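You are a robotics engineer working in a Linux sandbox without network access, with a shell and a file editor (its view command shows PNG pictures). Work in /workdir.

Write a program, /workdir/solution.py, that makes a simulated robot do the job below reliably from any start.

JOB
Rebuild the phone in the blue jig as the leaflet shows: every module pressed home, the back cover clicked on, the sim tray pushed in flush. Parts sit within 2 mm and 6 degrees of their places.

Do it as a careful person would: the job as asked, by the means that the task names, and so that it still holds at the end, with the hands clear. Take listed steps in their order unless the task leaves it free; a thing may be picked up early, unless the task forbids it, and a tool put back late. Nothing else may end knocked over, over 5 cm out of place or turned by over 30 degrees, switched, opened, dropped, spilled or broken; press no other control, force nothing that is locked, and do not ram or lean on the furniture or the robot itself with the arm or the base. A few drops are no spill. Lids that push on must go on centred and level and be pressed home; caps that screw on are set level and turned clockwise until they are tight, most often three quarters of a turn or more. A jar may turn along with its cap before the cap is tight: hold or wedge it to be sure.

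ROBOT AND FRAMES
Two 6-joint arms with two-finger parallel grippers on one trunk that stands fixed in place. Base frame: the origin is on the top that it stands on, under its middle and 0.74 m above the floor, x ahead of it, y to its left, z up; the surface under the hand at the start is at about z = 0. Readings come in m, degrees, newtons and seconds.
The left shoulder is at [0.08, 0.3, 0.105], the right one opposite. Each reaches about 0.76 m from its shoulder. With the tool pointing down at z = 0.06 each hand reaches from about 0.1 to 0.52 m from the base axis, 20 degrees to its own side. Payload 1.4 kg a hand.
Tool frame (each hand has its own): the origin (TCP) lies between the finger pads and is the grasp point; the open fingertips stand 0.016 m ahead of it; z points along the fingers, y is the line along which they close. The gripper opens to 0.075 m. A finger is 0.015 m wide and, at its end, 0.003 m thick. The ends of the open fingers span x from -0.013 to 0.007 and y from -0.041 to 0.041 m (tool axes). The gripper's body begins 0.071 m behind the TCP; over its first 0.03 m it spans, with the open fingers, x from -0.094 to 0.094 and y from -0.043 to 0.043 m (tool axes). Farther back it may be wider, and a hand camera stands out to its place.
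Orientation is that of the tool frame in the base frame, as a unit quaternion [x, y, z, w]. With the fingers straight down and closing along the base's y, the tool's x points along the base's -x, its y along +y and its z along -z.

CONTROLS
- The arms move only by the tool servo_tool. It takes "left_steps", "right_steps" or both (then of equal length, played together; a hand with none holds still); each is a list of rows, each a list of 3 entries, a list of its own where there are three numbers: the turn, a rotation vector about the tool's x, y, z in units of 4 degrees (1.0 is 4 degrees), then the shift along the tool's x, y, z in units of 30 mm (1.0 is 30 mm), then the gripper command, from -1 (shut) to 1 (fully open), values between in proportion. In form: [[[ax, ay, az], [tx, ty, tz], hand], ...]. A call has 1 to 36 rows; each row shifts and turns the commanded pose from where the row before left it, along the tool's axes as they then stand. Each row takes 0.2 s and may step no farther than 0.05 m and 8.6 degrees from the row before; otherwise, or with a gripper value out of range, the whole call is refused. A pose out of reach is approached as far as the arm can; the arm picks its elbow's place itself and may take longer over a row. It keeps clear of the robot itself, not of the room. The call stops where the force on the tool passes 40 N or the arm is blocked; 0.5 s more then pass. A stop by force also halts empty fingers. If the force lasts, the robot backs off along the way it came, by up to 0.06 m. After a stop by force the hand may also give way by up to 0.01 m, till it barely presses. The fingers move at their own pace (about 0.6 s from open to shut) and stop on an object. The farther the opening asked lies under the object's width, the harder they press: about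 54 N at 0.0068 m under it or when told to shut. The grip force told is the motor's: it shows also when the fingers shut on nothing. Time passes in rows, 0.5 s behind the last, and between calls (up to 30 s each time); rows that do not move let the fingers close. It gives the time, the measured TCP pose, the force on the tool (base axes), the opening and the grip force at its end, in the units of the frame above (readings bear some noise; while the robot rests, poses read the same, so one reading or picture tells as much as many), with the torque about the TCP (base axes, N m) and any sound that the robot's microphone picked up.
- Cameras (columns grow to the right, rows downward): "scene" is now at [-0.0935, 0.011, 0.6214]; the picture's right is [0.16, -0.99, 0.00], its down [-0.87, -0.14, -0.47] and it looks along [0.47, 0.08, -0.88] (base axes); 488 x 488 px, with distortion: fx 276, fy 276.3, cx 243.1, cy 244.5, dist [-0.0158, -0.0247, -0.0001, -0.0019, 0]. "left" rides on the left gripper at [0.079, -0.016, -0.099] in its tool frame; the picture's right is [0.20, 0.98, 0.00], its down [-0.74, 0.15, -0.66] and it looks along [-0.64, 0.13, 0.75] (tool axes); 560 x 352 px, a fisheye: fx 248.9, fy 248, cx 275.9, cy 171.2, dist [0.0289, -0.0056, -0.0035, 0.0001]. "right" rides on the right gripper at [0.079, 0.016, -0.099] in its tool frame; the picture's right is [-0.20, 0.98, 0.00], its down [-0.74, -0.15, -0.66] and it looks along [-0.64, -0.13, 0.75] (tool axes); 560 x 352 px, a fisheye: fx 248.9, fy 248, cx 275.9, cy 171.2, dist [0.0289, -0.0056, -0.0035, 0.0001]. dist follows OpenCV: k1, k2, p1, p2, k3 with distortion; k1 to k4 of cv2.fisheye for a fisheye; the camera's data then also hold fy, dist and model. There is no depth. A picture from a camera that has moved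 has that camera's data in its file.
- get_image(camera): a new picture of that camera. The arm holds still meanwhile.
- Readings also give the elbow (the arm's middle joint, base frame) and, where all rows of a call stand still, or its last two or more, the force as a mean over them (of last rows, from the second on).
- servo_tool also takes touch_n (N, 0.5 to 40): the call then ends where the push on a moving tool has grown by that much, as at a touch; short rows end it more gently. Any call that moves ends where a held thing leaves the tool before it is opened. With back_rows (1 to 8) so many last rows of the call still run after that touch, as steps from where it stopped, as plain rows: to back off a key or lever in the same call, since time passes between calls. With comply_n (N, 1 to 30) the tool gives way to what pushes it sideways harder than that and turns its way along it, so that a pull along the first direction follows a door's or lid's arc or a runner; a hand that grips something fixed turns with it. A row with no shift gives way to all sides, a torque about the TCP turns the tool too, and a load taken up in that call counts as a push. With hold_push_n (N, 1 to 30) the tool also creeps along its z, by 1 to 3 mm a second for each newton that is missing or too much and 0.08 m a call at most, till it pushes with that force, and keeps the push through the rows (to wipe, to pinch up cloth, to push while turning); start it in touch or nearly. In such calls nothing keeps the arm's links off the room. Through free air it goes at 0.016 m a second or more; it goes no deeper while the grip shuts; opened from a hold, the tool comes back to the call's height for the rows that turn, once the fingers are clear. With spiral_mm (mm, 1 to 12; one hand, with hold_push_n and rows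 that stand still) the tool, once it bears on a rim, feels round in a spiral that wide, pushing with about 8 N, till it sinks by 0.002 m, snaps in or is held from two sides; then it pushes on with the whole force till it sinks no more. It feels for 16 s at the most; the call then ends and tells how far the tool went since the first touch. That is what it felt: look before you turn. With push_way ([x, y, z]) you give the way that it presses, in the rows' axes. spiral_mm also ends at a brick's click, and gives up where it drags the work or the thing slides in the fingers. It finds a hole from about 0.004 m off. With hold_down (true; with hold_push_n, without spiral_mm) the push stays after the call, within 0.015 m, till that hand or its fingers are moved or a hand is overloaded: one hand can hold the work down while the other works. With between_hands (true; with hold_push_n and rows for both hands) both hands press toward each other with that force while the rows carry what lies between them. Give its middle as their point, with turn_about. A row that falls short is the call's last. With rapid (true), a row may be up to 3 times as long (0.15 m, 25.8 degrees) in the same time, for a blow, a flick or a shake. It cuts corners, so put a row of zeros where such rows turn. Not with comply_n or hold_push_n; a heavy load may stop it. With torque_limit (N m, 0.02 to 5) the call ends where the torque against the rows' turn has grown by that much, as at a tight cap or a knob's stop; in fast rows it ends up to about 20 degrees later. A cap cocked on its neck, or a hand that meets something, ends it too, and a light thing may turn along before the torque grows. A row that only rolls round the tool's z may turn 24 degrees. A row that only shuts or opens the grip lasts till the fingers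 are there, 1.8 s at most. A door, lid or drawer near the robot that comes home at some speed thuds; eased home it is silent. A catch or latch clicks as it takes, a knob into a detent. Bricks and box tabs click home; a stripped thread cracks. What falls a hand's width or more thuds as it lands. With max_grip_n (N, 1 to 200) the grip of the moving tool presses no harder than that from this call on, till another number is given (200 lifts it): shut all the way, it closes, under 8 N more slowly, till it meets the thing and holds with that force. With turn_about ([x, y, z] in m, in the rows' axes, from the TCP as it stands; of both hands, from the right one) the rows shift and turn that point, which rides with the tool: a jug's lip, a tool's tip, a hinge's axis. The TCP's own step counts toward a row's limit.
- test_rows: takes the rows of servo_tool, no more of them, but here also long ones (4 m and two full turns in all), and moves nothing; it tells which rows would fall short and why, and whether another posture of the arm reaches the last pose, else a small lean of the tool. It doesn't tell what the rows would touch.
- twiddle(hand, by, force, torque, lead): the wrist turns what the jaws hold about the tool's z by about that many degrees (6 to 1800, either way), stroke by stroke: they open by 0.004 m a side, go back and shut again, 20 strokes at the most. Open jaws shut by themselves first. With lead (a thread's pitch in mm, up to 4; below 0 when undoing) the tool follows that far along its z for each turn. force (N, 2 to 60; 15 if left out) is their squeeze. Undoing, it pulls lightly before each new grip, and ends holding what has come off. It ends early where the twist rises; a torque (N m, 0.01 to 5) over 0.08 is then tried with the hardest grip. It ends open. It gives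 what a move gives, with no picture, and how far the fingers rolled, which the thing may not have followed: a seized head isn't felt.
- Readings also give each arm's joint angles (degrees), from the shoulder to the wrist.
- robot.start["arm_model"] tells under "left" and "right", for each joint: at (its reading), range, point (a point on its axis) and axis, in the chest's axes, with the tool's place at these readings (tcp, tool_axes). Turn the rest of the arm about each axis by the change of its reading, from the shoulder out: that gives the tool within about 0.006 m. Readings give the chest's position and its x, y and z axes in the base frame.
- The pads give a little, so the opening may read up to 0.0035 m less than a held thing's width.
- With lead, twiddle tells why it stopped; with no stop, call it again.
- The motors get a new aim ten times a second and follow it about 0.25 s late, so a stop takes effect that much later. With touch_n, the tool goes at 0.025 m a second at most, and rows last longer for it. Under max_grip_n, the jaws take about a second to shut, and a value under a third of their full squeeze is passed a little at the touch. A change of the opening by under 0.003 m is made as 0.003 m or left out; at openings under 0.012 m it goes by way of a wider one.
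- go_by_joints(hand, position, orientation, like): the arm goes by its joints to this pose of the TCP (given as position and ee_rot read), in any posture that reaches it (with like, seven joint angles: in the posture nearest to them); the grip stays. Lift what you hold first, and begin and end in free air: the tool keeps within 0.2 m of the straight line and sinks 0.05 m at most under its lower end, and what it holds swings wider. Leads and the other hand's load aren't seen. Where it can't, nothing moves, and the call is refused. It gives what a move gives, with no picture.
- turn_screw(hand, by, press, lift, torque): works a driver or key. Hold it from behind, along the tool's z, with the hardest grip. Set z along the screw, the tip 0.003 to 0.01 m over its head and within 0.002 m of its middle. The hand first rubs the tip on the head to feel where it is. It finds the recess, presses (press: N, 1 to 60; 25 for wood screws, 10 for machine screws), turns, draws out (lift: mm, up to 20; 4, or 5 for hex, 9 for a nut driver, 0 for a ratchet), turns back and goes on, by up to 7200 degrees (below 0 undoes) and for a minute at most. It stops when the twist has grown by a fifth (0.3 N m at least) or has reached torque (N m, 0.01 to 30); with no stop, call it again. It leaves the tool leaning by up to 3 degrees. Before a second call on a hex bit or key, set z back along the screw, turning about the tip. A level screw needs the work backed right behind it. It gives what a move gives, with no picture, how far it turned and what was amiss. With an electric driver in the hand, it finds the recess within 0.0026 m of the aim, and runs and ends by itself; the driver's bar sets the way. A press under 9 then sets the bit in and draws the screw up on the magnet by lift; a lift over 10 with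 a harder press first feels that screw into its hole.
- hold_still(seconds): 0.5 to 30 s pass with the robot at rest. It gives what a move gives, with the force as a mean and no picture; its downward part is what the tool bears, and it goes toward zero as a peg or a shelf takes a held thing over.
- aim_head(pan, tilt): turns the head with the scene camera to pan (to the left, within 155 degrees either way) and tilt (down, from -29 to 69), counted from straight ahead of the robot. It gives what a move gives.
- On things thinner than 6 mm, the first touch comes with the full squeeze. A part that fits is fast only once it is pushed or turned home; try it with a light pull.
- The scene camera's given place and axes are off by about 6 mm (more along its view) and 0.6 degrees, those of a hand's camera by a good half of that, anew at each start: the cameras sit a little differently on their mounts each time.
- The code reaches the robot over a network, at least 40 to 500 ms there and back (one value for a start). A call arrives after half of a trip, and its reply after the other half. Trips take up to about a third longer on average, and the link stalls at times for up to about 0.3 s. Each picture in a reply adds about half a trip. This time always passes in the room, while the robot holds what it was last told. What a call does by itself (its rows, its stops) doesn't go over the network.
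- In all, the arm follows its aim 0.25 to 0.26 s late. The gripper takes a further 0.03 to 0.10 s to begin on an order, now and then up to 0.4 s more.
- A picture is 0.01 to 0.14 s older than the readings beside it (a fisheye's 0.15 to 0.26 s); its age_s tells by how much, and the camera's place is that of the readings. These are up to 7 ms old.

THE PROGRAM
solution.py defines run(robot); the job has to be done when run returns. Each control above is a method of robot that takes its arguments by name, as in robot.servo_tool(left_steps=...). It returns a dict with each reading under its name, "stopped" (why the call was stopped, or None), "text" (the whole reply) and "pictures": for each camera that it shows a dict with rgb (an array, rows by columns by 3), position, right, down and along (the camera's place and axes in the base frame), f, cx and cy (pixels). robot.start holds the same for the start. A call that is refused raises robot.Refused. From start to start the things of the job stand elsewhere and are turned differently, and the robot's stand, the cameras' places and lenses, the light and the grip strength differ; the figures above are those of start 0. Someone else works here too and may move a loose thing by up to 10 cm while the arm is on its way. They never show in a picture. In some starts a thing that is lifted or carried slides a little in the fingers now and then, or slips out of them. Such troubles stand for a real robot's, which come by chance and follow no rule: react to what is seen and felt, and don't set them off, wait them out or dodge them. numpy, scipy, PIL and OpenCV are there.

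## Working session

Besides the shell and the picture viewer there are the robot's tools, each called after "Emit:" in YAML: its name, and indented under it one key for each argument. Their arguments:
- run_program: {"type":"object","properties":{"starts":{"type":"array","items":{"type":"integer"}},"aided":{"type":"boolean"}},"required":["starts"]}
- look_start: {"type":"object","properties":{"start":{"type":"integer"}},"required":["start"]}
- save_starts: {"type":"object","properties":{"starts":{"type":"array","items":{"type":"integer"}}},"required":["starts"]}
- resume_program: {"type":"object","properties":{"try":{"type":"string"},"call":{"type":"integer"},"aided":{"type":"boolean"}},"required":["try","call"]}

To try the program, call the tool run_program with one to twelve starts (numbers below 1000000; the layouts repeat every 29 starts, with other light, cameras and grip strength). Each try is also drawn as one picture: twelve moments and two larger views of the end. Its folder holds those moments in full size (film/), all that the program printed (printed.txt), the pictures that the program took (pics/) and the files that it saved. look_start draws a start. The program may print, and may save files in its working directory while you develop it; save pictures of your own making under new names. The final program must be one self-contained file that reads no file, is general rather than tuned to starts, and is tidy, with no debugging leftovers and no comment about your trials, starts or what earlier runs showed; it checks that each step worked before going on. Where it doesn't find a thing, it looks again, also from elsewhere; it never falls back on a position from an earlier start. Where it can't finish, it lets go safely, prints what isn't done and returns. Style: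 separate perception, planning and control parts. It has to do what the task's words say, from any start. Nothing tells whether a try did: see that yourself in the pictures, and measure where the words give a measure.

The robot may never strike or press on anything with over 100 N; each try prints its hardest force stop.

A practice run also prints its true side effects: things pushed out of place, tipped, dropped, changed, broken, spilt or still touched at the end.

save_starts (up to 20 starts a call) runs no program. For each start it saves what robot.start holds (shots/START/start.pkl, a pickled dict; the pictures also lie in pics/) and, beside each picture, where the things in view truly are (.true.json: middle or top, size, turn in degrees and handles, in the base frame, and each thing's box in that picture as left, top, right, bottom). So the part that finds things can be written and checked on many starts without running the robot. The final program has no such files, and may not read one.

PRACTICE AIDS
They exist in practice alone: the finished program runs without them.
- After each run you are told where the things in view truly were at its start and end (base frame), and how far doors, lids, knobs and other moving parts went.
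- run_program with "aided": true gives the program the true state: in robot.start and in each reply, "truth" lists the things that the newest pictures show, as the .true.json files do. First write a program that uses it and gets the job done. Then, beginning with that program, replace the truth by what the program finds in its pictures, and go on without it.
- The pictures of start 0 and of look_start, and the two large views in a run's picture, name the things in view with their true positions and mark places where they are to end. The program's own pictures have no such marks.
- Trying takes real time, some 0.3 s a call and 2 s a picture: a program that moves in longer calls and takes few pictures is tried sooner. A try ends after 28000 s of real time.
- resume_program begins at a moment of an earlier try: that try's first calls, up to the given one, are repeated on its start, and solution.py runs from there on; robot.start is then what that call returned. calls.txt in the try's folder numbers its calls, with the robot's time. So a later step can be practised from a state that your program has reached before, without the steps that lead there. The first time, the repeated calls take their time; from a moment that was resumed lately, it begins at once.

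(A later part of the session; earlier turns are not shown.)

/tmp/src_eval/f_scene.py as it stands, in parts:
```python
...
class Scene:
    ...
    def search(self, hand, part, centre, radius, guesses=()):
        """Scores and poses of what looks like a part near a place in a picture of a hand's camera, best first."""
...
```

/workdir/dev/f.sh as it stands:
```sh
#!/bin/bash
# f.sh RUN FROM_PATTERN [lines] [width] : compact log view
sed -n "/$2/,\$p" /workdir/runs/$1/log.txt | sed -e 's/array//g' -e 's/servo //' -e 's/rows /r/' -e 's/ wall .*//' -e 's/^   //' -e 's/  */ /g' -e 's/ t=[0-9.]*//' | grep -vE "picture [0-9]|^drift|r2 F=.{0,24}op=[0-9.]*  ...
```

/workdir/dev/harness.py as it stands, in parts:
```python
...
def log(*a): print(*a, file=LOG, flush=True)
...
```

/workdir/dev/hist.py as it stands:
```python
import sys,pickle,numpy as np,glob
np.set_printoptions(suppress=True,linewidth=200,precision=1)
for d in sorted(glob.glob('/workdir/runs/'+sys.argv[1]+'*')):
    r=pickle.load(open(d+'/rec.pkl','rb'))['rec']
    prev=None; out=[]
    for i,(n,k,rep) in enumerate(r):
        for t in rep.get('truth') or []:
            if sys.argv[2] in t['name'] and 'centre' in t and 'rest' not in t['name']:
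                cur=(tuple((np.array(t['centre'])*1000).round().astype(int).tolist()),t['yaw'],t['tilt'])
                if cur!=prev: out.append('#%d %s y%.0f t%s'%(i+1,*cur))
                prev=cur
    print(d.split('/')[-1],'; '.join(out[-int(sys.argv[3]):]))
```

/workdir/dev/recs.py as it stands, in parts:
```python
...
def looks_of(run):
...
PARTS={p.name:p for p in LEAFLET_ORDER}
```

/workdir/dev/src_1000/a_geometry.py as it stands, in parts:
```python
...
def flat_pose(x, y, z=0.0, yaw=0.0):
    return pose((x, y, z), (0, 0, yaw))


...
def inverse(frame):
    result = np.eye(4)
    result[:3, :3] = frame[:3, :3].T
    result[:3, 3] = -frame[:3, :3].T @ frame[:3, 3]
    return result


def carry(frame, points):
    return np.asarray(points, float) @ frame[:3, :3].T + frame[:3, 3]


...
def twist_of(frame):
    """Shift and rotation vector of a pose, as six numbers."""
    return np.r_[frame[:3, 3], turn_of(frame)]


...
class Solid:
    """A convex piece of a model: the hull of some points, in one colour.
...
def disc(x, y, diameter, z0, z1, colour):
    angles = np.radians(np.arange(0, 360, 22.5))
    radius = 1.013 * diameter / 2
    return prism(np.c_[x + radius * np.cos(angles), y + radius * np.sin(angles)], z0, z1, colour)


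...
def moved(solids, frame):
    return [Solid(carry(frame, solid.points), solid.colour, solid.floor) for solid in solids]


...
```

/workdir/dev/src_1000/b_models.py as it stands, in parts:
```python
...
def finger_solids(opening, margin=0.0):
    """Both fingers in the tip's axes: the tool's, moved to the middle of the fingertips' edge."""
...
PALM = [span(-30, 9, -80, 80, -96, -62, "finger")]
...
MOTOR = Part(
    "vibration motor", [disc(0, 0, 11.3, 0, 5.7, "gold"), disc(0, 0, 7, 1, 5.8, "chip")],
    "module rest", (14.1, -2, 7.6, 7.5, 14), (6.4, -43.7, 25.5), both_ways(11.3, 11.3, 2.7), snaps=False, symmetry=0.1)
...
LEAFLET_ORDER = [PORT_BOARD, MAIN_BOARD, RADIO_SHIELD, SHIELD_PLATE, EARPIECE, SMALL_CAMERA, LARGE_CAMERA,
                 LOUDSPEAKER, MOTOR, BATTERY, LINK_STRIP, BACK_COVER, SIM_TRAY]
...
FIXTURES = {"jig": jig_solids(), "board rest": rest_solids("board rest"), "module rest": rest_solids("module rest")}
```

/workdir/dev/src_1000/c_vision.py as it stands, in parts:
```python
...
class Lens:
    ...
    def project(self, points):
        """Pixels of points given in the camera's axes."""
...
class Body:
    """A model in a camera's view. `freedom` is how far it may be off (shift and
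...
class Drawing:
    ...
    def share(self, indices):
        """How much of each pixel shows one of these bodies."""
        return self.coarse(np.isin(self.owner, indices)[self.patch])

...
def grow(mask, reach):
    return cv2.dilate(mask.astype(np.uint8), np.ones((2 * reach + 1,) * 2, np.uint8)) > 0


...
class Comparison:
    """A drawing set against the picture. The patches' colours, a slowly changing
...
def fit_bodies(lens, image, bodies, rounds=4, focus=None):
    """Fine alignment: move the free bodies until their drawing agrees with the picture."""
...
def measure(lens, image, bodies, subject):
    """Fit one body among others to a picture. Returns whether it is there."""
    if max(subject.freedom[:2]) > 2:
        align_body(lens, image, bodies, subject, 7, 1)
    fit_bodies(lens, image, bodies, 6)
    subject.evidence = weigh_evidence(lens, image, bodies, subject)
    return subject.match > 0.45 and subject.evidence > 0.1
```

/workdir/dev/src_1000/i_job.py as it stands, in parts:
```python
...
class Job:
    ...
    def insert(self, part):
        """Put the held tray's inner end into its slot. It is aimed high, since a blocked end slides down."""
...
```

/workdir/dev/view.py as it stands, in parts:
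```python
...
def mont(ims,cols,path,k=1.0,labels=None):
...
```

```bash
cd /workdir && cat dev/recs.py && cat > dev/t71.py <<'E'
import sys; sys.path.insert(0,'/workdir/dev')
from recs import *
name=sys.argv[1]; part=next(p for p in LEAFLET_ORDER if name in p.name)
for run in sys.argv[2:]:
  for d in sorted(glob.glob('/workdir/runs/'+run+'*')):
    run=os.path.basename(d)
    for n,l in looks_of(run).items():
        if l['fixture']!='jig' or l['parts'][part.name]['holder']!='jig' or l['parts']['back cover']['holder'] in('jig','left','right'): continue
        t=next((t for t in l['truth'] if name in t['name'] and 'centre' in t),None)
        if t is None or (l['part']!=part.name and t['tilt']<4): continue
        S=FIXTURES['jig']+[s for k,w in l['parts'].items() if w['holder']=='jig' and k!=part.name for s in moved(PARTS[k].solids,w['pose'])]
        B=[Body(S,l['anchor']),Body(finger_solids(l['opening'],0.3)+PALM,l['mount'],mask=True)]
        B+=[Body(PARTS[k].solids,l['mount']@w['pose'],mask=True) for k,w in l['parts'].items() if w['holder']==l['side']]
        sub=Body(part.solids,l['anchor']@flat_pose(*part.seat),(1.5,1.5,0.5,12,12,5))
        ok=measure(l['lens'],l['img'],B+[sub],sub)
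        rel=twist_of(inverse(l['anchor']@flat_pose(*part.seat))@sub.pose)
        print(run[-3:],n,l['part']==part.name,'true',t['tilt'],'m%.2f e%.2f px%d'%(sub.match,sub.evidence,sub.pixels),rel.round(1),'tilt %.1f'%np.hypot(*rel[3:5]),'sd',np.sqrt(np.diag(sub.covariance))[3:5].round(1) if sub.covariance is not None else None)
E
OMP_NUM_THREADS=1 python dev/t71.py motor 036
```

```text
from core import *
import pickle
def looks_of(run):
    d=pickle.load(open('/workdir/runs/%s/rec.pkl'%run,'rb')); lenses={s:Lens(d['start']['pictures'][s]) for s in ('left','right')}
    pics=[(k['camera'],r) for n,k,r in d['rec'] if n=='get_image']
    first=min(d['looks']) if d['looks'] else 0
    if 'first_pic' in d: first=d['first_pic']+1
    out={}
    for n,l in d['looks'].items():
        cam,r=pics[n-first]; assert cam==l['side']
        out[n]=dict(l,lens=lenses[cam],img=r['pictures'][cam]['rgb'].astype(np.float32),reply=r,run=run,n=n)
    return out
PARTS={p.name:p for p in LEAFLET_ORDER}
103 82 True true 0 m0.89 e0.49 px299 [-1.3 -0.7 -0.  -4.9  7.4 -6.2] tilt 8.9 sd [2.6 2.5]
103 84 True true 0 m0.87 e0.54 px353 [-0.3 -0.5  0.1 -0.5  1.6  1.9] tilt 1.7 sd [2.7 3. ]
103 106 True true 0 m0.93 e0.57 px439 [-0.7 -0.5 -0.  -0.3  5.5  1.4] tilt 5.5 sd [2.3 1.9]
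104 77 True true 0 m0.86 e0.57 px319 [-0.7 -0.3  0.1 -0.4  3.9  8.3] tilt 3.9 sd [2.5 2.1]
104 80 True true 0 m0.86 e0.57 px343 [-1.1 -0.3  0.   2.3  6.   5.6] tilt 6.4 sd [2.3 2.3]
104 100 True true 0 m0.95 e0.30 px374 [-0.8 -0.3 -0.   1.6  3.9 -6.7] tilt 4.2 sd [2.6 2.8]
t87 80 True true 0 m0.88 e0.63 px339 [  0.3  -0.5   0.2  -3.   -1.5 -10.6] tilt 3.4 sd [3.1 2.7]
t87 82 True true 0 m0.89 e0.62 px359 [-0.7  0.1  0.2 -0.1  1.9 -5.2] tilt 1.9 sd [2.2 2. ]
t87 102 True true 0 m0.96 e0.27 px480 [-0.2  0.2  0.3 -0.7  0.7  2.9] tilt 1.0 sd [3.5 2.3]
t88 83 True true 0 m0.92 e0.57 px383 [-0.6 -0.1 -0.  -3.3  4.4 -1.6] tilt 5.5 sd [2.2 2.2]
t88 85 True true 0 m0.87 e0.54 px385 [-1.   0.9  0.2  4.4  4.5 -5.2] tilt 6.3 sd [2.3 2.3]
t88 105 True true 0 m0.90 e0.49 px402 [-0.9  0.5  0.2  1.   5.  -7.6] tilt 5.1 sd [2.6 2.2]
t89 80 True true 0 m0.86 e0.61 px374 [  0.3  -0.3   0.2  -0.3  -2.9 -12.1] tilt 3.0 sd [3.2 2.7]
t89 82 True true 0 m0.89 e0.55 px388 [-0.9 -1.  -0.1 -3.8  4.3 -4.7] tilt 5.8 sd [2.3 2.1]
t89 102 True true 0 m0.91 e0.43 px485 [-0.3 -0.6  0.1  0.  -1.5  4.3] tilt 1.5 sd [2.  2.7]
t90 83 True true 0 m0.91 e0.59 px308 [ -0.3  -0.5   0.2  -2.    1.5 -10.9] tilt 2.5 sd [2.9 2.4]
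t90 85 True true 0 m0.86 e0.53 px366 [-1.  -0.7  0.1 -3.7  4.9 -4.2] tilt 6.1 sd [2.3 2.3]
t90 108 True true 0 m0.97 e0.26 px371 [-0.7 -0.6 -0.1 -2.8  4.2 -1.8] tilt 5.1 sd [3.  2.3]
t92 80 True true 0 m0.87 e0.58 px327 [  0.4   0.    0.3  -1.1  -4.1 -14.2] tilt 4.2 sd [3.1 2.5]
t92 82 True true 0 m0.86 e0.60 px379 [-0.4 -0.   0.2 -0.8 -0.1 -2.8] tilt 0.8 sd [2.5 2.6]
t92 101 True true 0 m0.90 e0.50 px389 [-0.8  0.1 -0.3 -0.6  7.8  0.8] tilt 7.8 sd [2.3 2.1]
t93 82 True true 13 m0.82 e0.63 px380 [  0.9  -2.8   0.2 -11.8  -4.1  -7.2] tilt 12.5 sd [3.4 3. ]
t93 83 False true 13 m0.74 e0.25 px75 [ 0.1 -0.2  0.  -8.5  1.  -0. ] tilt 8.6 sd [7.  7.4]
t93 84 True true 12 m0.81 e0.57 px398 [  0.5  -2.5   0.1 -16.6  -3.   -5.8] tilt 16.9 sd [3.  3.1]
t93 89 False true 12 m0.84 e0.59 px512 [-0.3 -0.8  0.2 -1.5  1.7  2.2] tilt 2.3 sd [2.1 2.5]
t93 90 False true 12 m0.84 e0.61 px571 [ 0.2 -0.7  0.4 -0.6 -2.4 -3.9] tilt 2.5 sd [2.1 2.6]
t93 91 False true 12 m0.83 e0.68 px542 [-0.3 -1.3  0.3 -7.4  2.  -7.5] tilt 7.7 sd [1.9 1.9]
t93 92 False true 12 m0.63 e0.48 px517 [ 0.   1.5  0.2 15.7  0.1  2.9] tilt 15.7 sd [5.6 5. ]
t93 93 False true 12 m0.77 e0.59 px579 [-0.   0.4  0.1  7.6 -0.5 -2.3] tilt 7.6 sd [2.6 3.2]
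t93 94 False true 12 m0.73 e0.57 px488 [-0.1  0.9  0.1 11.2  1.6 -0.2] tilt 11.3 sd [4.9 4. ]
t93 98 False true 12 m0.85 e0.55 px545 [-0.8 -0.  -0.1  2.6  6.6 -2.7] tilt 7.1 sd [2.3 3.6]
t93 99 False true 12 m0.87 e0.61 px598 [ 0.1 -0.8  0.  -5.2 -3.2  0.1] tilt 6.1 sd [1.6 2.2]
t93 100 False true 12 m0.84 e0.62 px614 [ 0.2 -0.9  0.2 -5.4 -3.5  0.6] tilt 6.5 sd [1.5 2.3]
t93 101 False true 12 m0.86 e0.63 px604 [-0.3 -0.9  0.1 -4.7  1.4  2.6] tilt 4.9 sd [1.5 2.2]
t93 102 False true 12 m0.85 e0.62 px570 [-0.5 -0.5  0.  -0.5  3.5 -0.5] tilt 3.6 sd [1.8 3. ]
t93 103 False true 12 m0.85 e0.64 px608 [-0.4 -0.9  0.2 -4.3  1.9 -2.2] tilt 4.7 sd [1.5 2.5]
t93 104 False true 12 m0.97 e0.42 px388 [ -0.3  -2.6   0.2 -15.9   0.9   0.8] tilt 15.9 sd [2.9 4.2]
t93 105 True true 12 m0.93 e0.43 px430 [ -0.3  -2.    0.1 -13.5   1.6  -5.5] tilt 13.6 sd [3.7 3.2]
t93 106 False true 12 m0.92 e0.52 px406 [ -0.6  -2.2   0.1 -13.    4.4  -1.1] tilt 13.7 sd [3.4 2.7]
t94 80 True true 13 m0.90 e0.60 px287 [-1.3 -0.   0.1 -1.2 13.3 -2. ] tilt 13.4 sd [1.4 1.6]
t94 81 False true 13 m0.91 e0.60 px204 [-0.4 -0.4  0.3 -5.4  1.5 -3.8] tilt 5.6 sd [2.5 4.3]
t94 82 True true 13 m0.91 e0.65 px351 [-1.7  0.2  0.4 -1.5 12.4 -7. ] tilt 12.5 sd [1.4 1.3]
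t94 89 False true 13 m0.93 e0.67 px382 [-1.3  0.6  0.1  1.2 11.2  7.3] tilt 11.3 sd [1.3 1.3]
t94 90 True true 13 m0.92 e0.55 px326 [-1.7 -0.5  0.  -0.3 14.   5.3] tilt 14.0 sd [1.5 1.4]
t94 95 True true 13 m0.92 e0.57 px369 [-1.6 -0.4 -0.  -0.4 11.5 -0.9] tilt 11.5 sd [1.6 1.5]
t94 96 True true 13 m0.93 e0.59 px382 [-1.7 -0.2  0.1  2.2 12.   2.9] tilt 12.2 sd [1.8 1.5]
t94 97 True true 13 m0.91 e0.56 px404 [-1.7 -0.2  0.   2.3 12.3  5.3] tilt 12.5 sd [1.7 1.3]
t94 102 True true 13 m0.91 e0.66 px419 [-2.4 -1.4  0.3 -5.8 12.6 -9.5] tilt 13.8 sd [1.3 2.2]
t94 103 True true 13 m0.90 e0.72 px425 [-2.3 -1.1  0.3 -1.4 11.8 -4. ] tilt 11.8 sd [1.1 1.7]
t94 104 True true 13 m0.86 e0.67 px474 [-2.3 -0.8  0.3  1.  10.6 -0.2] tilt 10.6 sd [1.3 1.8]
t94 105 True true 13 m0.88 e0.66 px459 [-1.9 -0.6  0.3  2.9  8.5  0.6] tilt 9.0 sd [1.1 1.6]
t94 106 True true 13 m0.87 e0.63 px476 [-2.4 -1.6  0.3 -4.5 12.3 -0.6] tilt 13.1 sd [1.5 2. ]
t94 110 True true 0 m0.87 e0.65 px380 [ 0.6 -0.   0.1 -2.8 -0.4 -0.4] tilt 2.8 sd [2.5 2.6]
t94 112 True true 0 m0.88 e0.69 px374 [-0.1  0.9  0.1  4.5 -0.4 -1.1] tilt 4.5 sd [2.7 2.6]
t94 132 True true 0 m0.94 e0.15 px370 [-0.9  0.  -0.2 -5.8  8.8 -4.4] tilt 10.5 sd [3.3 2.2]
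t95 87 True true 0 m0.90 e0.63 px351 [ -0.2  -0.2   0.1  -0.4   1.5 -10.9] tilt 1.6 sd [2.5 2.3]
t95 90 True true 0 m0.88 e0.59 px386 [-0.9 -0.7  0.1 -4.5  4.3  0.4] tilt 6.2 sd [2.2 2.1]
t95 114 True true 0 m0.95 e0.28 px414 [-0.9 -0.9 -0.2 -5.2  7.9  5.1] tilt 9.4 sd [2.7 2.1]
t96 85 True true 0 m0.91 e0.51 px355 [-0.6 -0.   0.  -2.3  2.7  0.3] tilt 3.6 sd [1.9 2. ]
t96 87 True true 0 m0.89 e0.56 px374 [-0.5  0.   0.1 -0.4 -0.6 -3. ] tilt 0.7 sd [2.2 2.2]
t96 108 True true 0 m0.95 e0.43 px383 [-0.3 -0.  -0.1 -0.9  0.1 -1.9] tilt 0.9 sd [2.  2.5]
t97 87 True true 0 m0.88 e0.58 px367 [ 0.1 -0.2  0.2 -0.4 -0.2 -9.3] tilt 0.4 sd [2.8 2.6]
t97 89 True true 0 m0.87 e0.58 px387 [-0.6 -0.2  0.1 -3.3  2.9  2.1] tilt 4.4 sd [2.5 2.4]
t97 115 True true 0 m0.94 e0.55 px372 [-0.6  0.2 -0.1 -0.8  2.8  3.4] tilt 2.9 sd [2.7 2.1]
```

```bash
cd /workdir && cat dev/pic.py | head -20; python dev/pic.py 3 1 036_start93:82,84,105 036_start94:82,95,132 036_start103:82,84,106 036_start95:90,114 036_start92:101
```

```text
# pic.py RUN:N ... : the N-th pictures of a run (as numbered in log.txt), upright, side by side
import sys, pickle, numpy as np, cv2
sys.path.insert(0,'/workdir/dev')
from view import mont
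out=[]; cache={}
cols=int(sys.argv[1]); k=float(sys.argv[2])
for a in sys.argv[3:]:
    run,ns=a.split(':')
    if run not in cache: cache[run]=pickle.load(open('/workdir/runs/%s/rec.pkl'%run,'rb'))
    d=cache[run]; pics=[(kk['camera'],r) for n,kk,r in d['rec'] if n=='get_image']
    for n in ns.split(','):
        cam,r=pics[int(n)-1-d.get('first_pic',0)]; im=r['pictures'][cam]['rgb']
        im=np.ascontiguousarray(im if cam=='scene' else im[::-1,::-1])
        out.append(cv2.putText(cv2.copyMakeBorder(im[:352] if cam!='scene' else im[60:412],0,0,0,560-im.shape[1],cv2.BORDER_CONSTANT),n,(3,14),0,0.5,(255,255,0)))
mont(out,cols,'/workdir/pics/a.png',k)
```

View /workdir/pics/a.png

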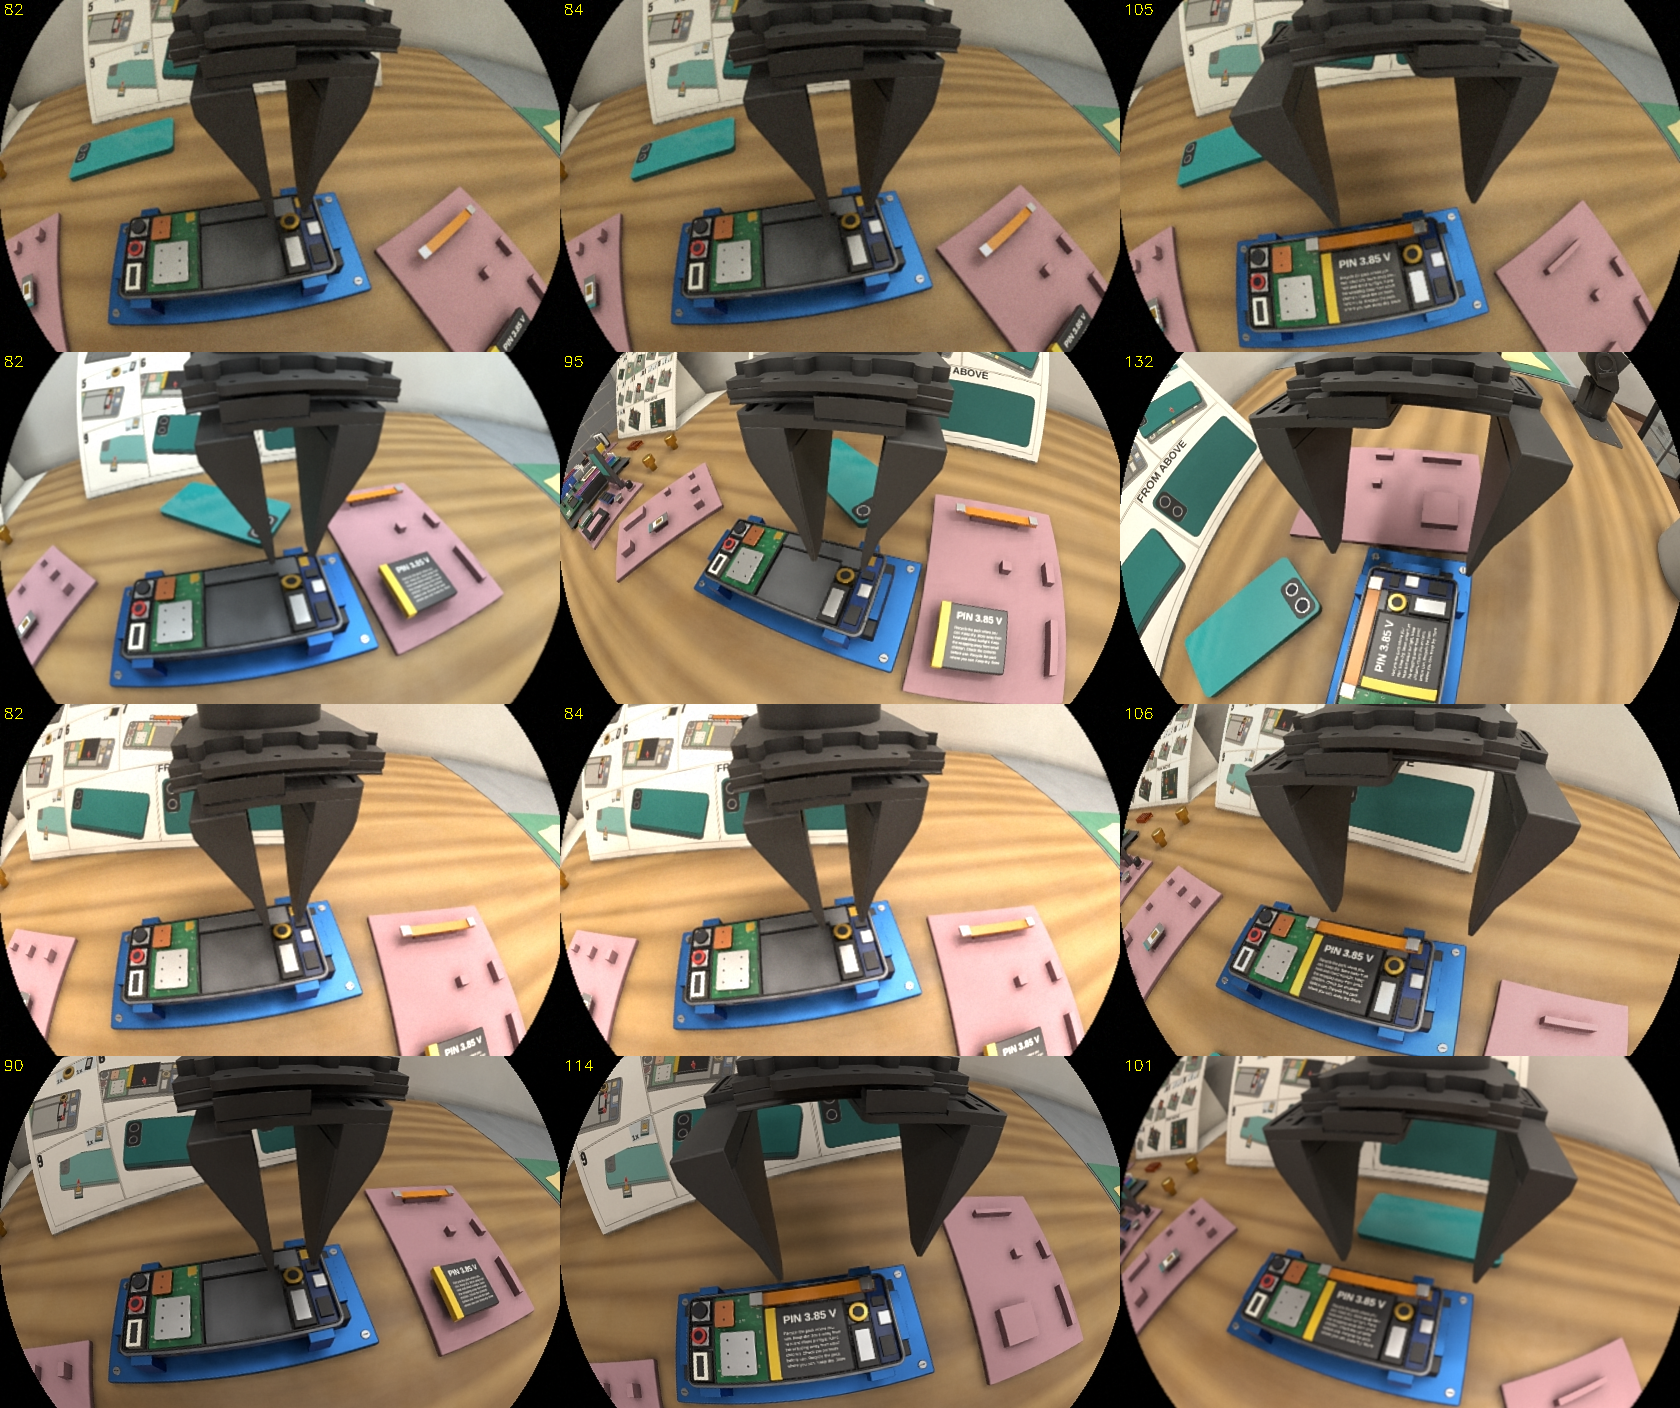

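```bash
cd /workdir && cat > dev/t72.py <<'E'
import sys; sys.path.insert(0,'/workdir/dev')
from recs import *
part=next(p for p in LEAFLET_ORDER if sys.argv[1] in p.name); out=[]
for a in sys.argv[2:]:
    run,ns=a.split(':'); L=looks_of(run)
    for n in ns.split(','):
        l=L[int(n)]
        S=FIXTURES['jig']+[s for k,w in l['parts'].items() if w['holder']=='jig' and k!=part.name for s in moved(PARTS[k].solids,w['pose'])]
        B=[Body(S,l['anchor']),Body(finger_solids(l['opening'],0.3)+PALM,l['mount'],mask=True)]
        sub=Body(part.solids,l['anchor']@flat_pose(*part.seat),(1.5,1.5,0.02,.02,.02,5))
        measure(l['lens'],l['img'],B+[sub],sub)
        c=l['lens'].project(carry(sub.pose,(0,0,4))).round().astype(int); w=(slice(c[1]-20,c[1]+20),slice(c[0]-20,c[0]+20))
        s=Comparison(l['lens'],l['img'],B+[sub],w)
        out+=[cv2.resize(((x.clip(0,255)/255)**0.7*255).astype(np.uint8)[::-1,::-1],None,fx=6,fy=6,interpolation=cv2.INTER_CUBIC) for x in (s.seen,s.model)]
mont(out,6,'/workdir/pics/a.png',1)
E
OMP_NUM_THREADS=1 python dev/t72.py motor 036_start93:82,84,105 036_start94:82,95,132 036_start103:82,84,106 036_start95:90,114 036_start92:101
```

```text
(no output)
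```

View /workdir/pics/a.png

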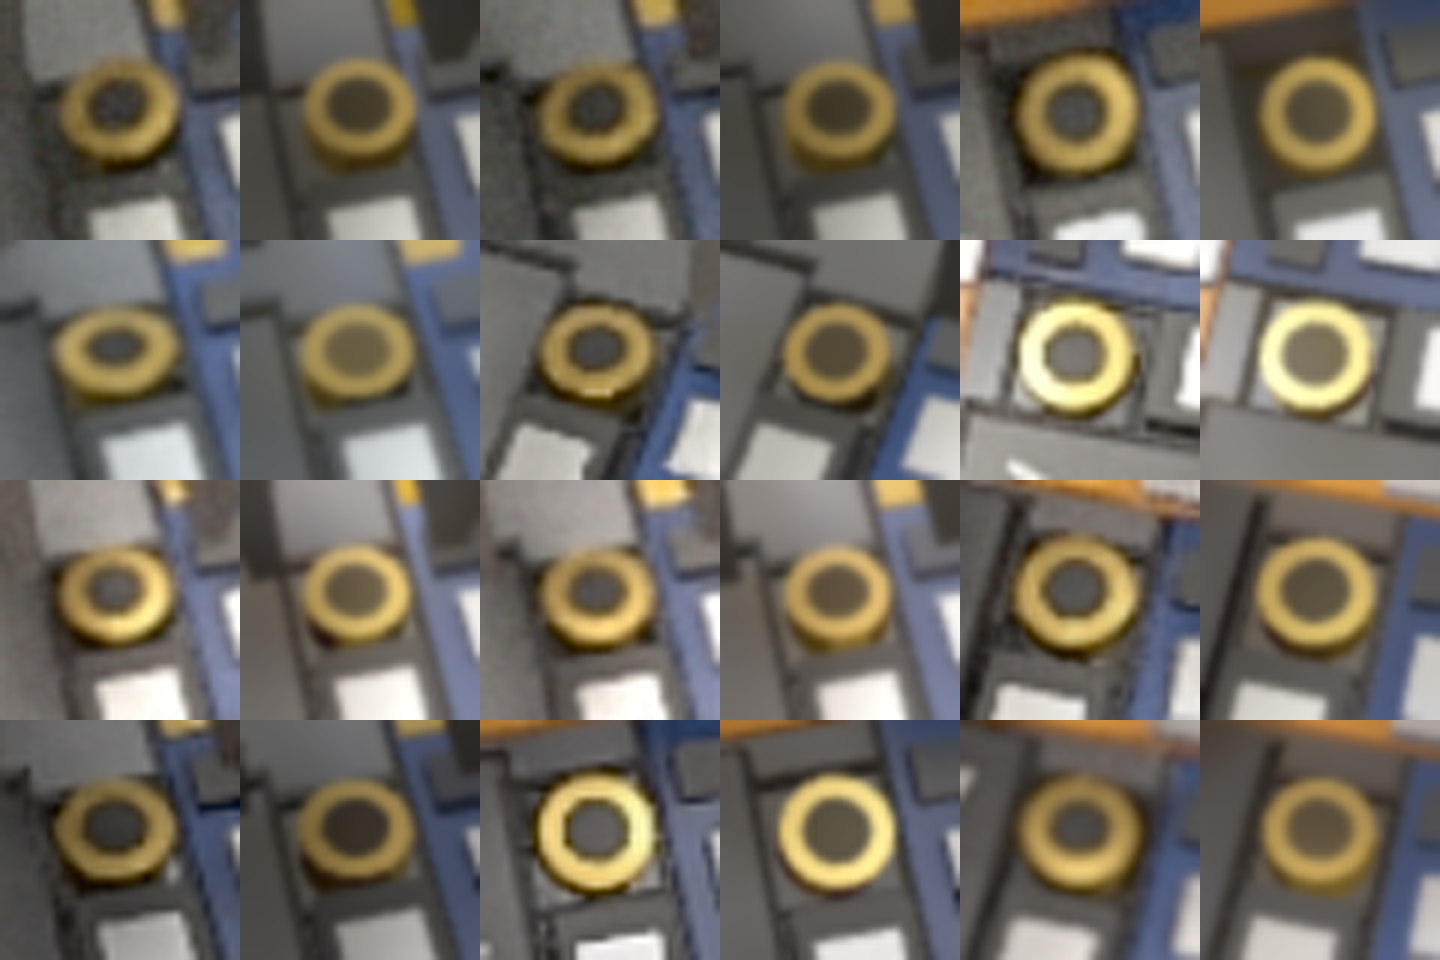

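```bash
cd /workdir && cat > dev/t73.py <<'E'
import sys; sys.path.insert(0,'/workdir/dev')
from recs import *
part=MOTOR; data=[]
for d in sorted(glob.glob('/workdir/runs/036*')):
    run=os.path.basename(d)
    for n,l in looks_of(run).items():
        if l['fixture']!='jig' or l['parts'][part.name]['holder']!='jig' or l['part']!=part.name: continue
        t=next((t for t in l['truth'] if 'motor' in t['name'] and 'centre' in t),None)
        S=FIXTURES['jig']+[s for k,w in l['parts'].items() if w['holder']=='jig' and k!=part.name for s in moved(PARTS[k].solids,w['pose'])]
        data.append(dict(run=run,n=n,tilt=t['tilt'],S=S,anchor=l['anchor'],mask=Body(finger_solids(l['opening'],0.3)+PALM,l['mount'],mask=True),lens=l['lens'],img=l['img']))
pickle.dump([{k:v for k,v in d.items() if k not in('S','mask','lens')} for d in data],open('/tmp/x.pkl','wb'))
def cone(d0,z0,d1,z1,colour): return Solid(np.vstack([disc(0,0,d0,z0-4,z0,colour).points,disc(0,0,d1,z0,z1,colour).points]),colour)
def model(dia,bev,bh,dd,h,up=0.1):
    return [Solid(np.vstack([disc(0,0,dia,0,h-bh,'gold').points,disc(0,0,dia-2*bev,1,h,'gold').points]),'gold'),disc(0,0,dd,1,h+up,'chip')]
def cost(p,sel):
    sol=model(*p); tot=[]
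    for d in sel:
        B=[Body(d['S'],d['anchor']),d['mask']]; sub=Body(sol,d.get('pose',d['anchor']@flat_pose(*part.seat)),(1.5,1.5,0.02,.02,.02,.02))
        fit_bodies(d['lens'],d['img'],B+[sub],2 if 'pose' in d else 5); d.setdefault('pose',sub.pose)
        if 'w' not in d:
            c=d['lens'].project(carry(sub.pose,(0,0,5))).round().astype(int); d['w']=(slice(c[1]-16,c[1]+17),slice(c[0]-16,c[0]+17))
        s=Comparison(d['lens'],d['img'],B+[sub],d['w'])
        if 'm' not in d: d['m']=grow(s.drawing.share([2])>0.5,2)&s.valid
        tot.append(np.log((s.error[d['m']]**2).mean()))
    return np.mean(tot)
if __name__=='__main__':
    sel=[d for d in data if d['tilt']<2][::2]; p=np.array([11.8,0.6,0.6,6.3,5.8,0.1]); best=cost(p,sel); print('old',cost([11.3,0.01,0.01,7,5.7,0.1],sel),best)
    for step in (0.3,0.3,0.15):
        for i in range(6):
            for s in (1,-1):
                while True:
                    q=p.copy(); q[i]+=s*step
                    if q.min()<0.01: break
                    c=cost(q,sel)
                    if c<best: p,best=q,c
                    else: break
        print(p,best,flush=True)
E
time OMP_NUM_THREADS=1 python dev/t73.py
```

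```text
old 5.304668 5.1344266
[11.2  0.9  1.2  6.9  6.7  0.1] 4.787081
[11.2  0.9  1.2  6.9  6.7  0.1] 4.787081
[11.35  1.05  1.2   6.9   6.7   0.1 ] 4.734969
real	0m22.370s
user	0m21.383s
sys	0m0.906s
```

```bash
cd /workdir && cat > dev/t74.py <<'E'
import sys,glob,re,numpy as np
name=sys.argv[1]
for d in sorted(glob.glob('/workdir/runs/02[2-9]*')+glob.glob('/workdir/runs/0[3-9]*')):
    try: lines=open(d+'/log.txt').read().split('\n')
    except Exception: continue
    cur=''
    for i,l in enumerate(lines):
        if l.startswith('== @') and 'lay_in' in l: cur=l
        if l.startswith('release') and name in cur:
            b=next(x for x in lines[i::-1] if x.startswith('L')); a=next((x for x in lines[i:i+8] if x.startswith('L')),'')
            f=lambda x:(re.search(r'rel (\[.*?\])',x) or [0,''])[1][:18]+' '+(re.search(r'TRUE (.*)',x) or [0,''])[1]
            print(d[-11:],l[8:],'|',f(b),'->',f(a))
E
python dev/t74.py motor | sed 's/  */ /g' | cut -c1-150
```

```text
024_start30 [-0.35 -0.11 0.24] | [ 0.8 -0.1 3.8 0 [324. -24. 32.] 0 tilt 1 -> [ 0.1 0.2 0.2 0 [325. -24. 28.] 0 tilt 0
024_start36 [-0.05 0.06 -0. ] | [-0.3 0.1 2.2 0 [325. 76. 33.] 0 tilt 1 -> [-0.1 0.2 0.3 0 [324. 76. 28.] 0 tilt 0
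024_start39 [-0.12 -0.05 0.15] | [ 0.7 -0. 5.5 -0 [324. -24. 34.] 0 tilt 1 -> [-0.4 -0. 0.1 -2 [324. -24. 28.] 0 tilt 0
024_start43 [ 0.31 0.36 -0.24] | [ 0.1 0.3 5.4 0 [ 323. -123. 34.] 0 tilt 1 -> [-0.5 -0.4 0.2 -0 [ 324. -124. 28.] 6 tilt 0
028_start40 [0.19 0.33 0.02] | [ 1.1 0.3 2.6 0 [325. 76. 31.] 12 tilt 1 -> [-0.1 -0.5 0.4 0 [324. 76. 28.] 13 tilt 0
028_start41 [ 0.09 0.37 -0.46] | [ 0.2 0.4 4. 0 [325. -23. 31.] -93 tilt 1 -> [ 0. 0.6 0.2 0 [324. -23. 28.] -94 tilt 0
030_start59 [ 0.13 -0.23 -0.34] | [ 1.3 -0.2 4. -0 [325. -24. 32.] 0 tilt 0 -> [ 0.1 -0.2 0.3 -1 [325. -24. 28.] 0 tilt 0
030_start61 [0.12 0.26 0.29] | [ 1. 0.3 5.6 -0 [324. -24. 34.] 0 tilt 1 -> [ 0.1 -0.2 0.2 -0 [324. -24. 28.] 1 tilt 0
030_start62 [-0.24 -0.32 -0.38] | [ 0.7 -0.3 2.9 -0 [274. -74. 31.] 0 tilt 0 -> [-0.1 -0.3 0.2 -1 [274. -74. 28.] 0 tilt 0
030_start64 [ 0.16 0.29 -0.04] | [ 0.7 0.2 3.8 0 [274. -23. 32.] 0 tilt 1 -> [ 0.3 0.5 0.3 -0 [274. -23. 28.] 0 tilt 0
030_start65 [-0.35 0.28 -0.14] | [ 0.3 0.3 2.2 -0 [324. 76. 30.] 1 tilt 1 -> [-0.3 -0. 0.4 2 [324. 76. 28.] 1 tilt 0
030_start71 [ 0.04 -0.4 0.29] | [ 1.2 -0.5 3.5 -0 [324. -24. 32.] 0 tilt 1 -> [ 0.2 0.6 0. 1 [325. -23. 28.] 0 tilt 0
031_start60 [ 0.16 -0.09 -0.77] | [ 0.6 -0.1 2.5 -0 [325. -24. 31.] 0 tilt 0 -> [-0. -0. 0.3 -0 [324. -24. 28.] 0 tilt 0
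031_start66 [ 0.21 0.1 -0.26] | [ 0.8 0.1 4. -0 [324. -24. 32.] 0 tilt 0 -> [-0. 0.5 0.4 1 [324. -24. 28.] 0 tilt 0
031_start69 [-0.3 -0.22 0.22] | [-0.3 -0.2 2.9 0 [323. 76. 31.] 0 tilt 1 -> [-0.4 -0.3 0.2 -1 [324. 76. 28.] 0 tilt 0
031_start70 [ 0.04 0.3 -0.14] | [ 0.4 0.3 3.1 0 [324. -24. 31.] 1 tilt 0 -> [-0.4 0.4 0.2 -0 [324. -24. 28.] 1 tilt 0
031_start73 [-0.26 0.34 -0.65] | [1. 0.3 2.6 0.1 0 [324. -73. 31.] 0 tilt 1 -> [-0.2 -0.5 0.3 -0 [324. -74. 28.] 0 tilt 0
031_start74 [-0.02 0.29 0.15] | [-0. 0.3 3.6 -0 [274. 27. 31.] 0 tilt 0 -> [-0.4 0.4 0.2 0 [274. 27. 28.] 0 tilt 0
031_start75 [-0.33 -0.26 0.1 ] | [-0.1 -0.3 4. 0 [274. 76. 31.] 0 tilt 1 -> [ 0.3 -0.2 0.1 -1 [275. 76. 28.] 0 tilt 0
031_start76 [-0.07 0.04 0.28] | [ 0.2 0. 3.9 0 [324. -24. 32.] 0 tilt 0 -> [-0.4 -0.2 0. -0 [324. -24. 28.] 0 tilt 0
031_start77 [ 0.24 -0.31 -0.54] | [ 1. -0.4 2.2 0 [225. -24. 30.] 0 tilt 0 -> [-0.2 -0.4 0.1 -0 [224. -24. 28.] 0 tilt 0
031_start91 [ 0.18 -0.38 -0.7 ] | [ 1.2 -0.3 2.2 -0 [275. -74. 30.] 0 tilt 0 -> [-0.2 0. 0.3 0 [274. -74. 28.] 0 tilt 0
/032_start1 [-0.34 -0.27 -0.02] | [-0.2 -0.3 1.5 0 [324. -24. 30.] 1 tilt 2 -> [ 0.5 -0.1 0.2 -0 [325. -24. 28.] 0 tilt 0
/032_start3 [0.11 0.44 0.07] | [1.1 0.4 1.5 0.1 1 [325. -24. 30.] 0 tilt 1 -> [-0.3 0. 0.2 0 [324. -24. 28.] 0 tilt 0
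/032_start6 [0.03 0.4 0.7 ] | [-0.1 0.3 2. -0 [274. -23. 30.] 0 tilt 0 -> [-0.3 0.4 0.1 -1 [274. -23. 28.] 0 tilt 0
/032_start7 [ 0.15 -0.39 -0.66] | [ 0.9 -0.5 0.9 0 [324. 76. 29.] 0 tilt 1 -> [-0.2 -0.3 0.3 -0 [324. 76. 28.] 0 tilt 0
033_start11 [-0.05 0.01 -0.9 ] | [ 0. -0. 4.4 -0 [324. 76. 32.] 0 tilt 0 -> [-0.1 -0.5 0.2 0 [324. 76. 28.] 0 tilt 0
033_start16 [ 0.22 -0.1 -0.15] | [ 0.1 -0.1 4.7 0 [274. 26. 33.] 0 tilt 1 -> [ 0.2 0.6 0.1 1 [275. 27. 28.] 0 tilt 0
033_start17 [ 0.06 0.1 -0.29] | [ 0.3 0.1 4.5 -0 [274. 77. 32.] 0 tilt 1 -> [ 0.1 0.6 0.4 2 [275. 77. 28.] 0 tilt 0
/033_start6 [0.17 0.23 0.97] | [ 0.4 0.2 6. 0 [274. -23. 34.] 1 tilt 1 -> [-0. 0.5 0.3 0 [274. -23. 28.] 0 tilt 0
035_start48 [-0.17 -0.01 -0.46] | [ 0. -0. 4.4 0 [224. -24. 32.] 0 tilt 0 -> [-0.8 0.2 -0.1 -0 [224. -24. 28.] 0 tilt 0
035_start63 [-0.19 0.45 0.19] | [-0.1 0.4 5.1 0 [324. 27. 33.] 0 tilt 0 -> [ 0. 0.4 0.1 -0 [324. 27. 28.] 0 tilt 0
36_start103 [0.32 0.04 0.51] | [ 0. -0. 5.4 0 [274. 26. 34.] 0 tilt 1 -> [-0.8 -0.4 0. -1 [274. 26. 28.] 1 tilt 0
36_start104 [-0.33 0.22 -0.71] | [-0.3 0.3 4.4 0 [274. 77. 33.] 1 tilt 0 -> [-0.5 -0.3 0.1 -0 [274. 76. 28.] 0 tilt 0
036_start87 [-0.09 -0.24 0.4 ] | [-0.2 -0.3 5.5 -0 [224. 26. 33.] 0 tilt 1 -> [ 0.2 -0.4 0.3 [224. 26. 28.] 0 tilt 0
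036_start88 [ 0.12 0.15 -0.42] | [ 0.6 0.1 4.5 0 [324. -24. 32.] 0 tilt 0 -> [-0.2 0.1 -0. -1 [324. -24. 28.] 0 tilt 0
036_start89 [ 0.12 -0.28 -0.31] | [-0.3 -0.3 4.7 -0 [324. -24. 32.] -8 tilt 1 -> [ 0.1 -0.3 0.3 [324. -24. 28.] -9 tilt 0
036_start90 [-0.2 -0.12 -0.49] | [ 0.4 -0.2 4.4 0 [324. -23. 33.] 0 tilt 0 -> [ -0.1 -0.3 0.2 [324. -24. 28.] 0 tilt 0
036_start92 [ 0.2 -0.05 1.13] | [ 0.7 -0.1 6.1 -0 [325. 26. 34.] 0 tilt 1 -> [ 0.1 0.1 0.4 [325. 26. 28.] 0 tilt 0
036_start93 [ 0.06 0.12 -0.56] | [ 0.4 0.1 4.3 0 [274. -23. 33.] 0 tilt 1 -> [ 0.7 -2. 0.3 -4 [274. -25. 29.] 1 tilt 13
036_start94 [-0.16 0.17 -1.08] | [-0. 0.1 5.4 -0 [324. 77. 32.] 15 tilt 8 -> [-0.8 0. 0. -0 [322. 77. 29.] 15 tilt 13
036_start94 [ 0.16 -0.1 -0.8 ] | [-0.1 -0.2 4. -0 [325. 76. 30.] 108 tilt 7 -> [ 0.6 0.1 0.1 -1 [325. 76. 28.] 107 tilt 0
036_start95 [-0.01 -0.48 0.3 ] | [ 0.8 -0.5 5.2 -0 [324. -24. 34.] 0 tilt 1 -> [ -0.2 -0.2 0.1 [324. -24. 28.] 0 tilt 0
036_start96 [-0.25 0.3 0.17] | [-0.2 0.2 5.8 0 [324. 27. 33.] 0 tilt 0 -> [-0.5 0.1 0. -1 [324. 27. 28.] 0 tilt 0
036_start97 [ 0.37 -0.22 0.52] | [ 0.7 -0.3 5.5 0 [325. -24. 33.] 0 tilt 2 -> [ 0.1 -0.2 0.2 -0 [324. -24. 28.] 0 tilt 0
```

```bash
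cd /workdir && dev/f.sh 036_start97 "lay_in main" 48 170; python dev/hist.py 036_start97 "main board" 40 | fold -w 220
```

```text
== @49 lay_in main board
#50 left r4 F=[-0.2, -0.3, -0.9] op=31.3 gf=14.4 
#51 left r9 F=[-0.9, 0.2, 0.8] op=31.3 gf=14.4 
L14 jig m0.93 s1.3 jump [ 0.5 -0.2 0.4] tip [-3.5 28.2 49.5] | m0.76 e0.70 px3117 rel [-1.4 -1. 23.5 -0.2 -0.3 1.2] TRUE [316. 48. 53.] 1 tilt 1
L15 jig m0.92 s1.2 jump [ 0.2 0.5 -0.2] tip [-1.6 30. 32.6] | m0.81 e0.68 px3150 rel [-0.1 0.9 7.5 -0.1 0.9 0.2] TRUE [318. 50. 36.] 0 tilt 1
drop 5.20475478634843 hover 6.692540628375535
L16 jig m0.92 s1.0 jump [-0.1 -0.5 -0.2] tip [-1.3 28.9 31.3] | m0.78 e0.65 px3137 rel [ 0.9 -0.3 5.1 -0.1 0.1 0. ] TRUE [319. 49. 35.] 0 tilt 1
release [ 0.16 -0.41 -0.1 ]
#60 left r1 F=[-0.1, 0.0, -0.3] op=36.3 gf=0.1 
#61 left r3 F=[0.7, -0.8, -0.7] op=36.3 gf=0.1 
L17 jig m0.92 s1.7 jump [0.9 0.5 0.1] tip [-0. 28.3 44.7] | m0.78 e0.48 px3124 rel [-0. 0.3 1. 1.1 -0.9 1.2] TRUE [318. 49. 30.] 1 tilt 0
== @62 press main board left yaw 0 pitch 0 cost 0.5
#64 left r1 F=[-4.6, 4.6, -1.9] op=1.4 gf=0.0 
L18 jig m0.91 s0.8 jump [-0.5 -0.4 0.1] tip [-0.3 28.9 35.1]
#72 left r3 F=[-0.2, 0.7, 2.3] op=0.0 gf=40.9 
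touch [-0.01 -0.67 0.53]
#73 left r3 F=[-0.2, -1.3, 10.9] op=0.0 gf=40.8 
#74 left r3 F=[-0.6, 1.6, 14.5] op=0.0 gf=40.7 
#75 left r3 F=[2.1, -0.1, 19.5] op=0.0 gf=40.6 NOTE ['heard: snap']
#76 left r5 F=[2.8, -3.4, 2.2] op=0.0 gf=40.6 NOTE ['heard: pop']
after [-0.66 -0.65 -0.41] False
#77 left r18 F=[-0.9, 0.7, 6.2] op=0.0 gf=41.0 NOTE ['heard: snap']
#78 left r5 F=[-4.3, 3.9, -0.3] op=0.0 gf=40.6 
#79 left r3 F=[-2.2, 1.9, 8.7] op=0.0 gf=40.9 
#80 left r3 F=[2.4, -1.8, 14.4] op=0.0 gf=40.6 
#81 left r3 F=[1.5, -0.3, 20.2] op=0.0 gf=41.0 
#82 left r3 F=[1.0, 0.7, 23.7] op=0.0 gf=40.2 
#83 left r3 F=[3.4, -0.3, 28.7] op=0.0 gf=40.7 
#84 left r5 F=[-0.9, 0.3, 0.6] op=0.0 gf=40.5 
after [-0.32 0.58 -0.73] False
#85 left r18 F=[0.7, -1.4, 6.9] op=0.0 gf=40.5 
#86 left r5 F=[0.1, 0.5, 1.4] op=0.0 gf=40.7 
#87 left r3 F=[1.7, -0.5, 9.4] op=0.0 gf=40.8 
#88 left r3 F=[0.4, -0.3, 14.8] op=0.0 gf=41.1 
#89 left r3 F=[2.6, -0.3, 20.4] op=0.0 gf=41.2 
#90 left r3 F=[1.1, 0.1, 25.3] op=0.0 gf=41.5 
#91 left r3 F=[2.6, 0.7, 28.6] op=0.0 gf=40.7 
#92 left r5 F=[1.4, 0.6, 4.5] op=0.0 gf=40.2 
after [-0.54 -0.32 -0.86] False
#93 left r3 F=[-0.7, 0.6, -0.4] op=0.0 gf=40.7 
#94 left r1 F=[-0.1, -0.2, -0.4] op=43.5 gf=0.0 
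L19 jig m0.92 s2.1 jump [-0.8 -0.6 0.2] tip [-0.5 28.9 44.3] | m0.81 e0.29 px2945 rel [-0. -0. -0.2 0.7 -1.3 1. ] TRUE [318. 49. 29.] 1 tilt 0
RESULT main board (([318., 49., 29.]), 1.0, 0, ([27., 31.])) (([318., 20., 26.]), 0.0, 0, ([22., 30.]))
== @95 fit_in radio shield
== @95 fetch radio shield
== @95 choose radio shield 
== @96 pick radio shield left yaw 0 pitch 0 cost 1.0
#97 left r6 F=[0.5, -1.2, 0.8] op=22.5 gf=0.0 
036_start97 #1 (294, 226, 16) y-103 t0; #48 (295, 226, 16) y-103 t1; #49 (293, 226, 28) y-103 t1; #50 (290, 227, 54) y-103 t1; #51 (316, 48, 53) y-89 t1; #53 (318, 50, 39) y-90 t1; #54 (318, 50, 36) y-90 t1; #56 (319, 49
, 35) y-90 t1; #57 (319, 48, 35) y-90 t1; #58 (319, 49, 35) y-90 t1; #60 (318, 49, 30) y-89 t0; #74 (318, 49, 30) y-89 t1; #75 (318, 49, 29) y-89 t0; #115 (318, 49, 29) y-90 t0; #118 (318, 49, 29) y-89 t0; #170 (318, 49,
 29) y-90 t0; #172 (318, 49, 29) y-89 t0; #588 (318, 49, 29) y-90 t0; #607 (318, 49, 29) y-89 t0
```

```bash
cd /workdir && dev/f.sh 036_start96 "pick port" 22 190; python dev/hist.py 036_start96 "port board" 400 | cut -c1-400
```

```text
== @4 pick port board right yaw 0 pitch 0 cost 3.1
#5 right r12 F=[-2.2, -0.4, -1.1] op=20.6 gf=0.1 
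L2 mod m0.87 s2.2 jump [ 8.9 13.2 1.2] tip [-44. -23.7 51.8] | m0.90 e0.77 px1507 rel [ 0.4 -0.1 -0. 0. 0. -0. ] TRUE [ 364. -143. 16.] 9 tilt 0
#7 right r3 F=[-0.2, 0.4, -0.1] op=20.6 gf=0.1 
L3 mod m0.87 s2.3 jump [ 3.7 -3.2 -1. ] tip [-46.6 -41.5 21.7] | m0.82 e0.79 px2032 rel [ 0.3 -0.2 -0. 0. 0. 0.2] TRUE [ 364. -143. 16.] 9 tilt 0
#9 right r3 F=[-0.1, 0.6, 1.2] op=20.6 gf=0.0 
L4 mod m0.85 s1.2 jump [ 0.8 0. -0.1] tip [-44. -42.7 12.4] | m0.75 e0.78 px2179 rel [ 0.2 -0.2 -0. 0. 0. 0.2] TRUE [ 364. -143. 16.] 9 tilt 0
L5 mod m0.85 s0.7 jump [ 0. -0.1 -0.1] tip [-45. -42.4 12.6] | m0.75 e0.79 px2153 rel [ 0.2 -0.1 -0. 0. 0. 0.2] TRUE [ 364. -143. 16.] 9 tilt 0
#16 right r4 {'max_grip_n': 15.0} F=[-0.6, -0.4, 0.2] op=7.4 gf=11.7 
#17 right r1 F=[0.5, 0.5, 0.4] op=20.4 gf=0.0 
TROUBLE port board the fingers missed the port board
== @17 recover port board
== @17 survey
#18 right r5 F=[-1.0, 0.2, -0.2] op=20.4 gf=0.0 
#19 right r12 F=[0.0, 0.4, -0.9] op=20.4 gf=0.0 
afar 0.58 0.84 [317. 78.]
afar 0.58 0.77 [317. 78.]
afar 0.32 0.38 [360. 35.]
afar 0.63 0.86 [290. 294.]
afar 0.54 0.83 [400. -84.]
afar 0.31 0.48 [513. -73.]
afar 0.76 0.85 [439. 159.]
036_start96 #1 (364, -143, 16) y-81 t0; #16 (364, -141, 17) y-80 t1; #17 (364, -141, 16) y-81 t0; #36 (364, -141, 17) y-81 t1; #37 (365, -140, 28) y-80 t0; #38 (366, -140, 56) y-80 t0; #39 (306, 18, 52) y-91 t1; #40 (305, 18, 52) y-91 t1; #41 (318, 13, 40) y-90 t0; #42 (318, 13, 37) y-90 t0; #44 (319, 12, 35) y-90 t0; #45 (319, 13, 35) y-90 t0; #46 (319, 13, 34) y-90 t0; #48 (318, 13, 28) y-90 t0;
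```

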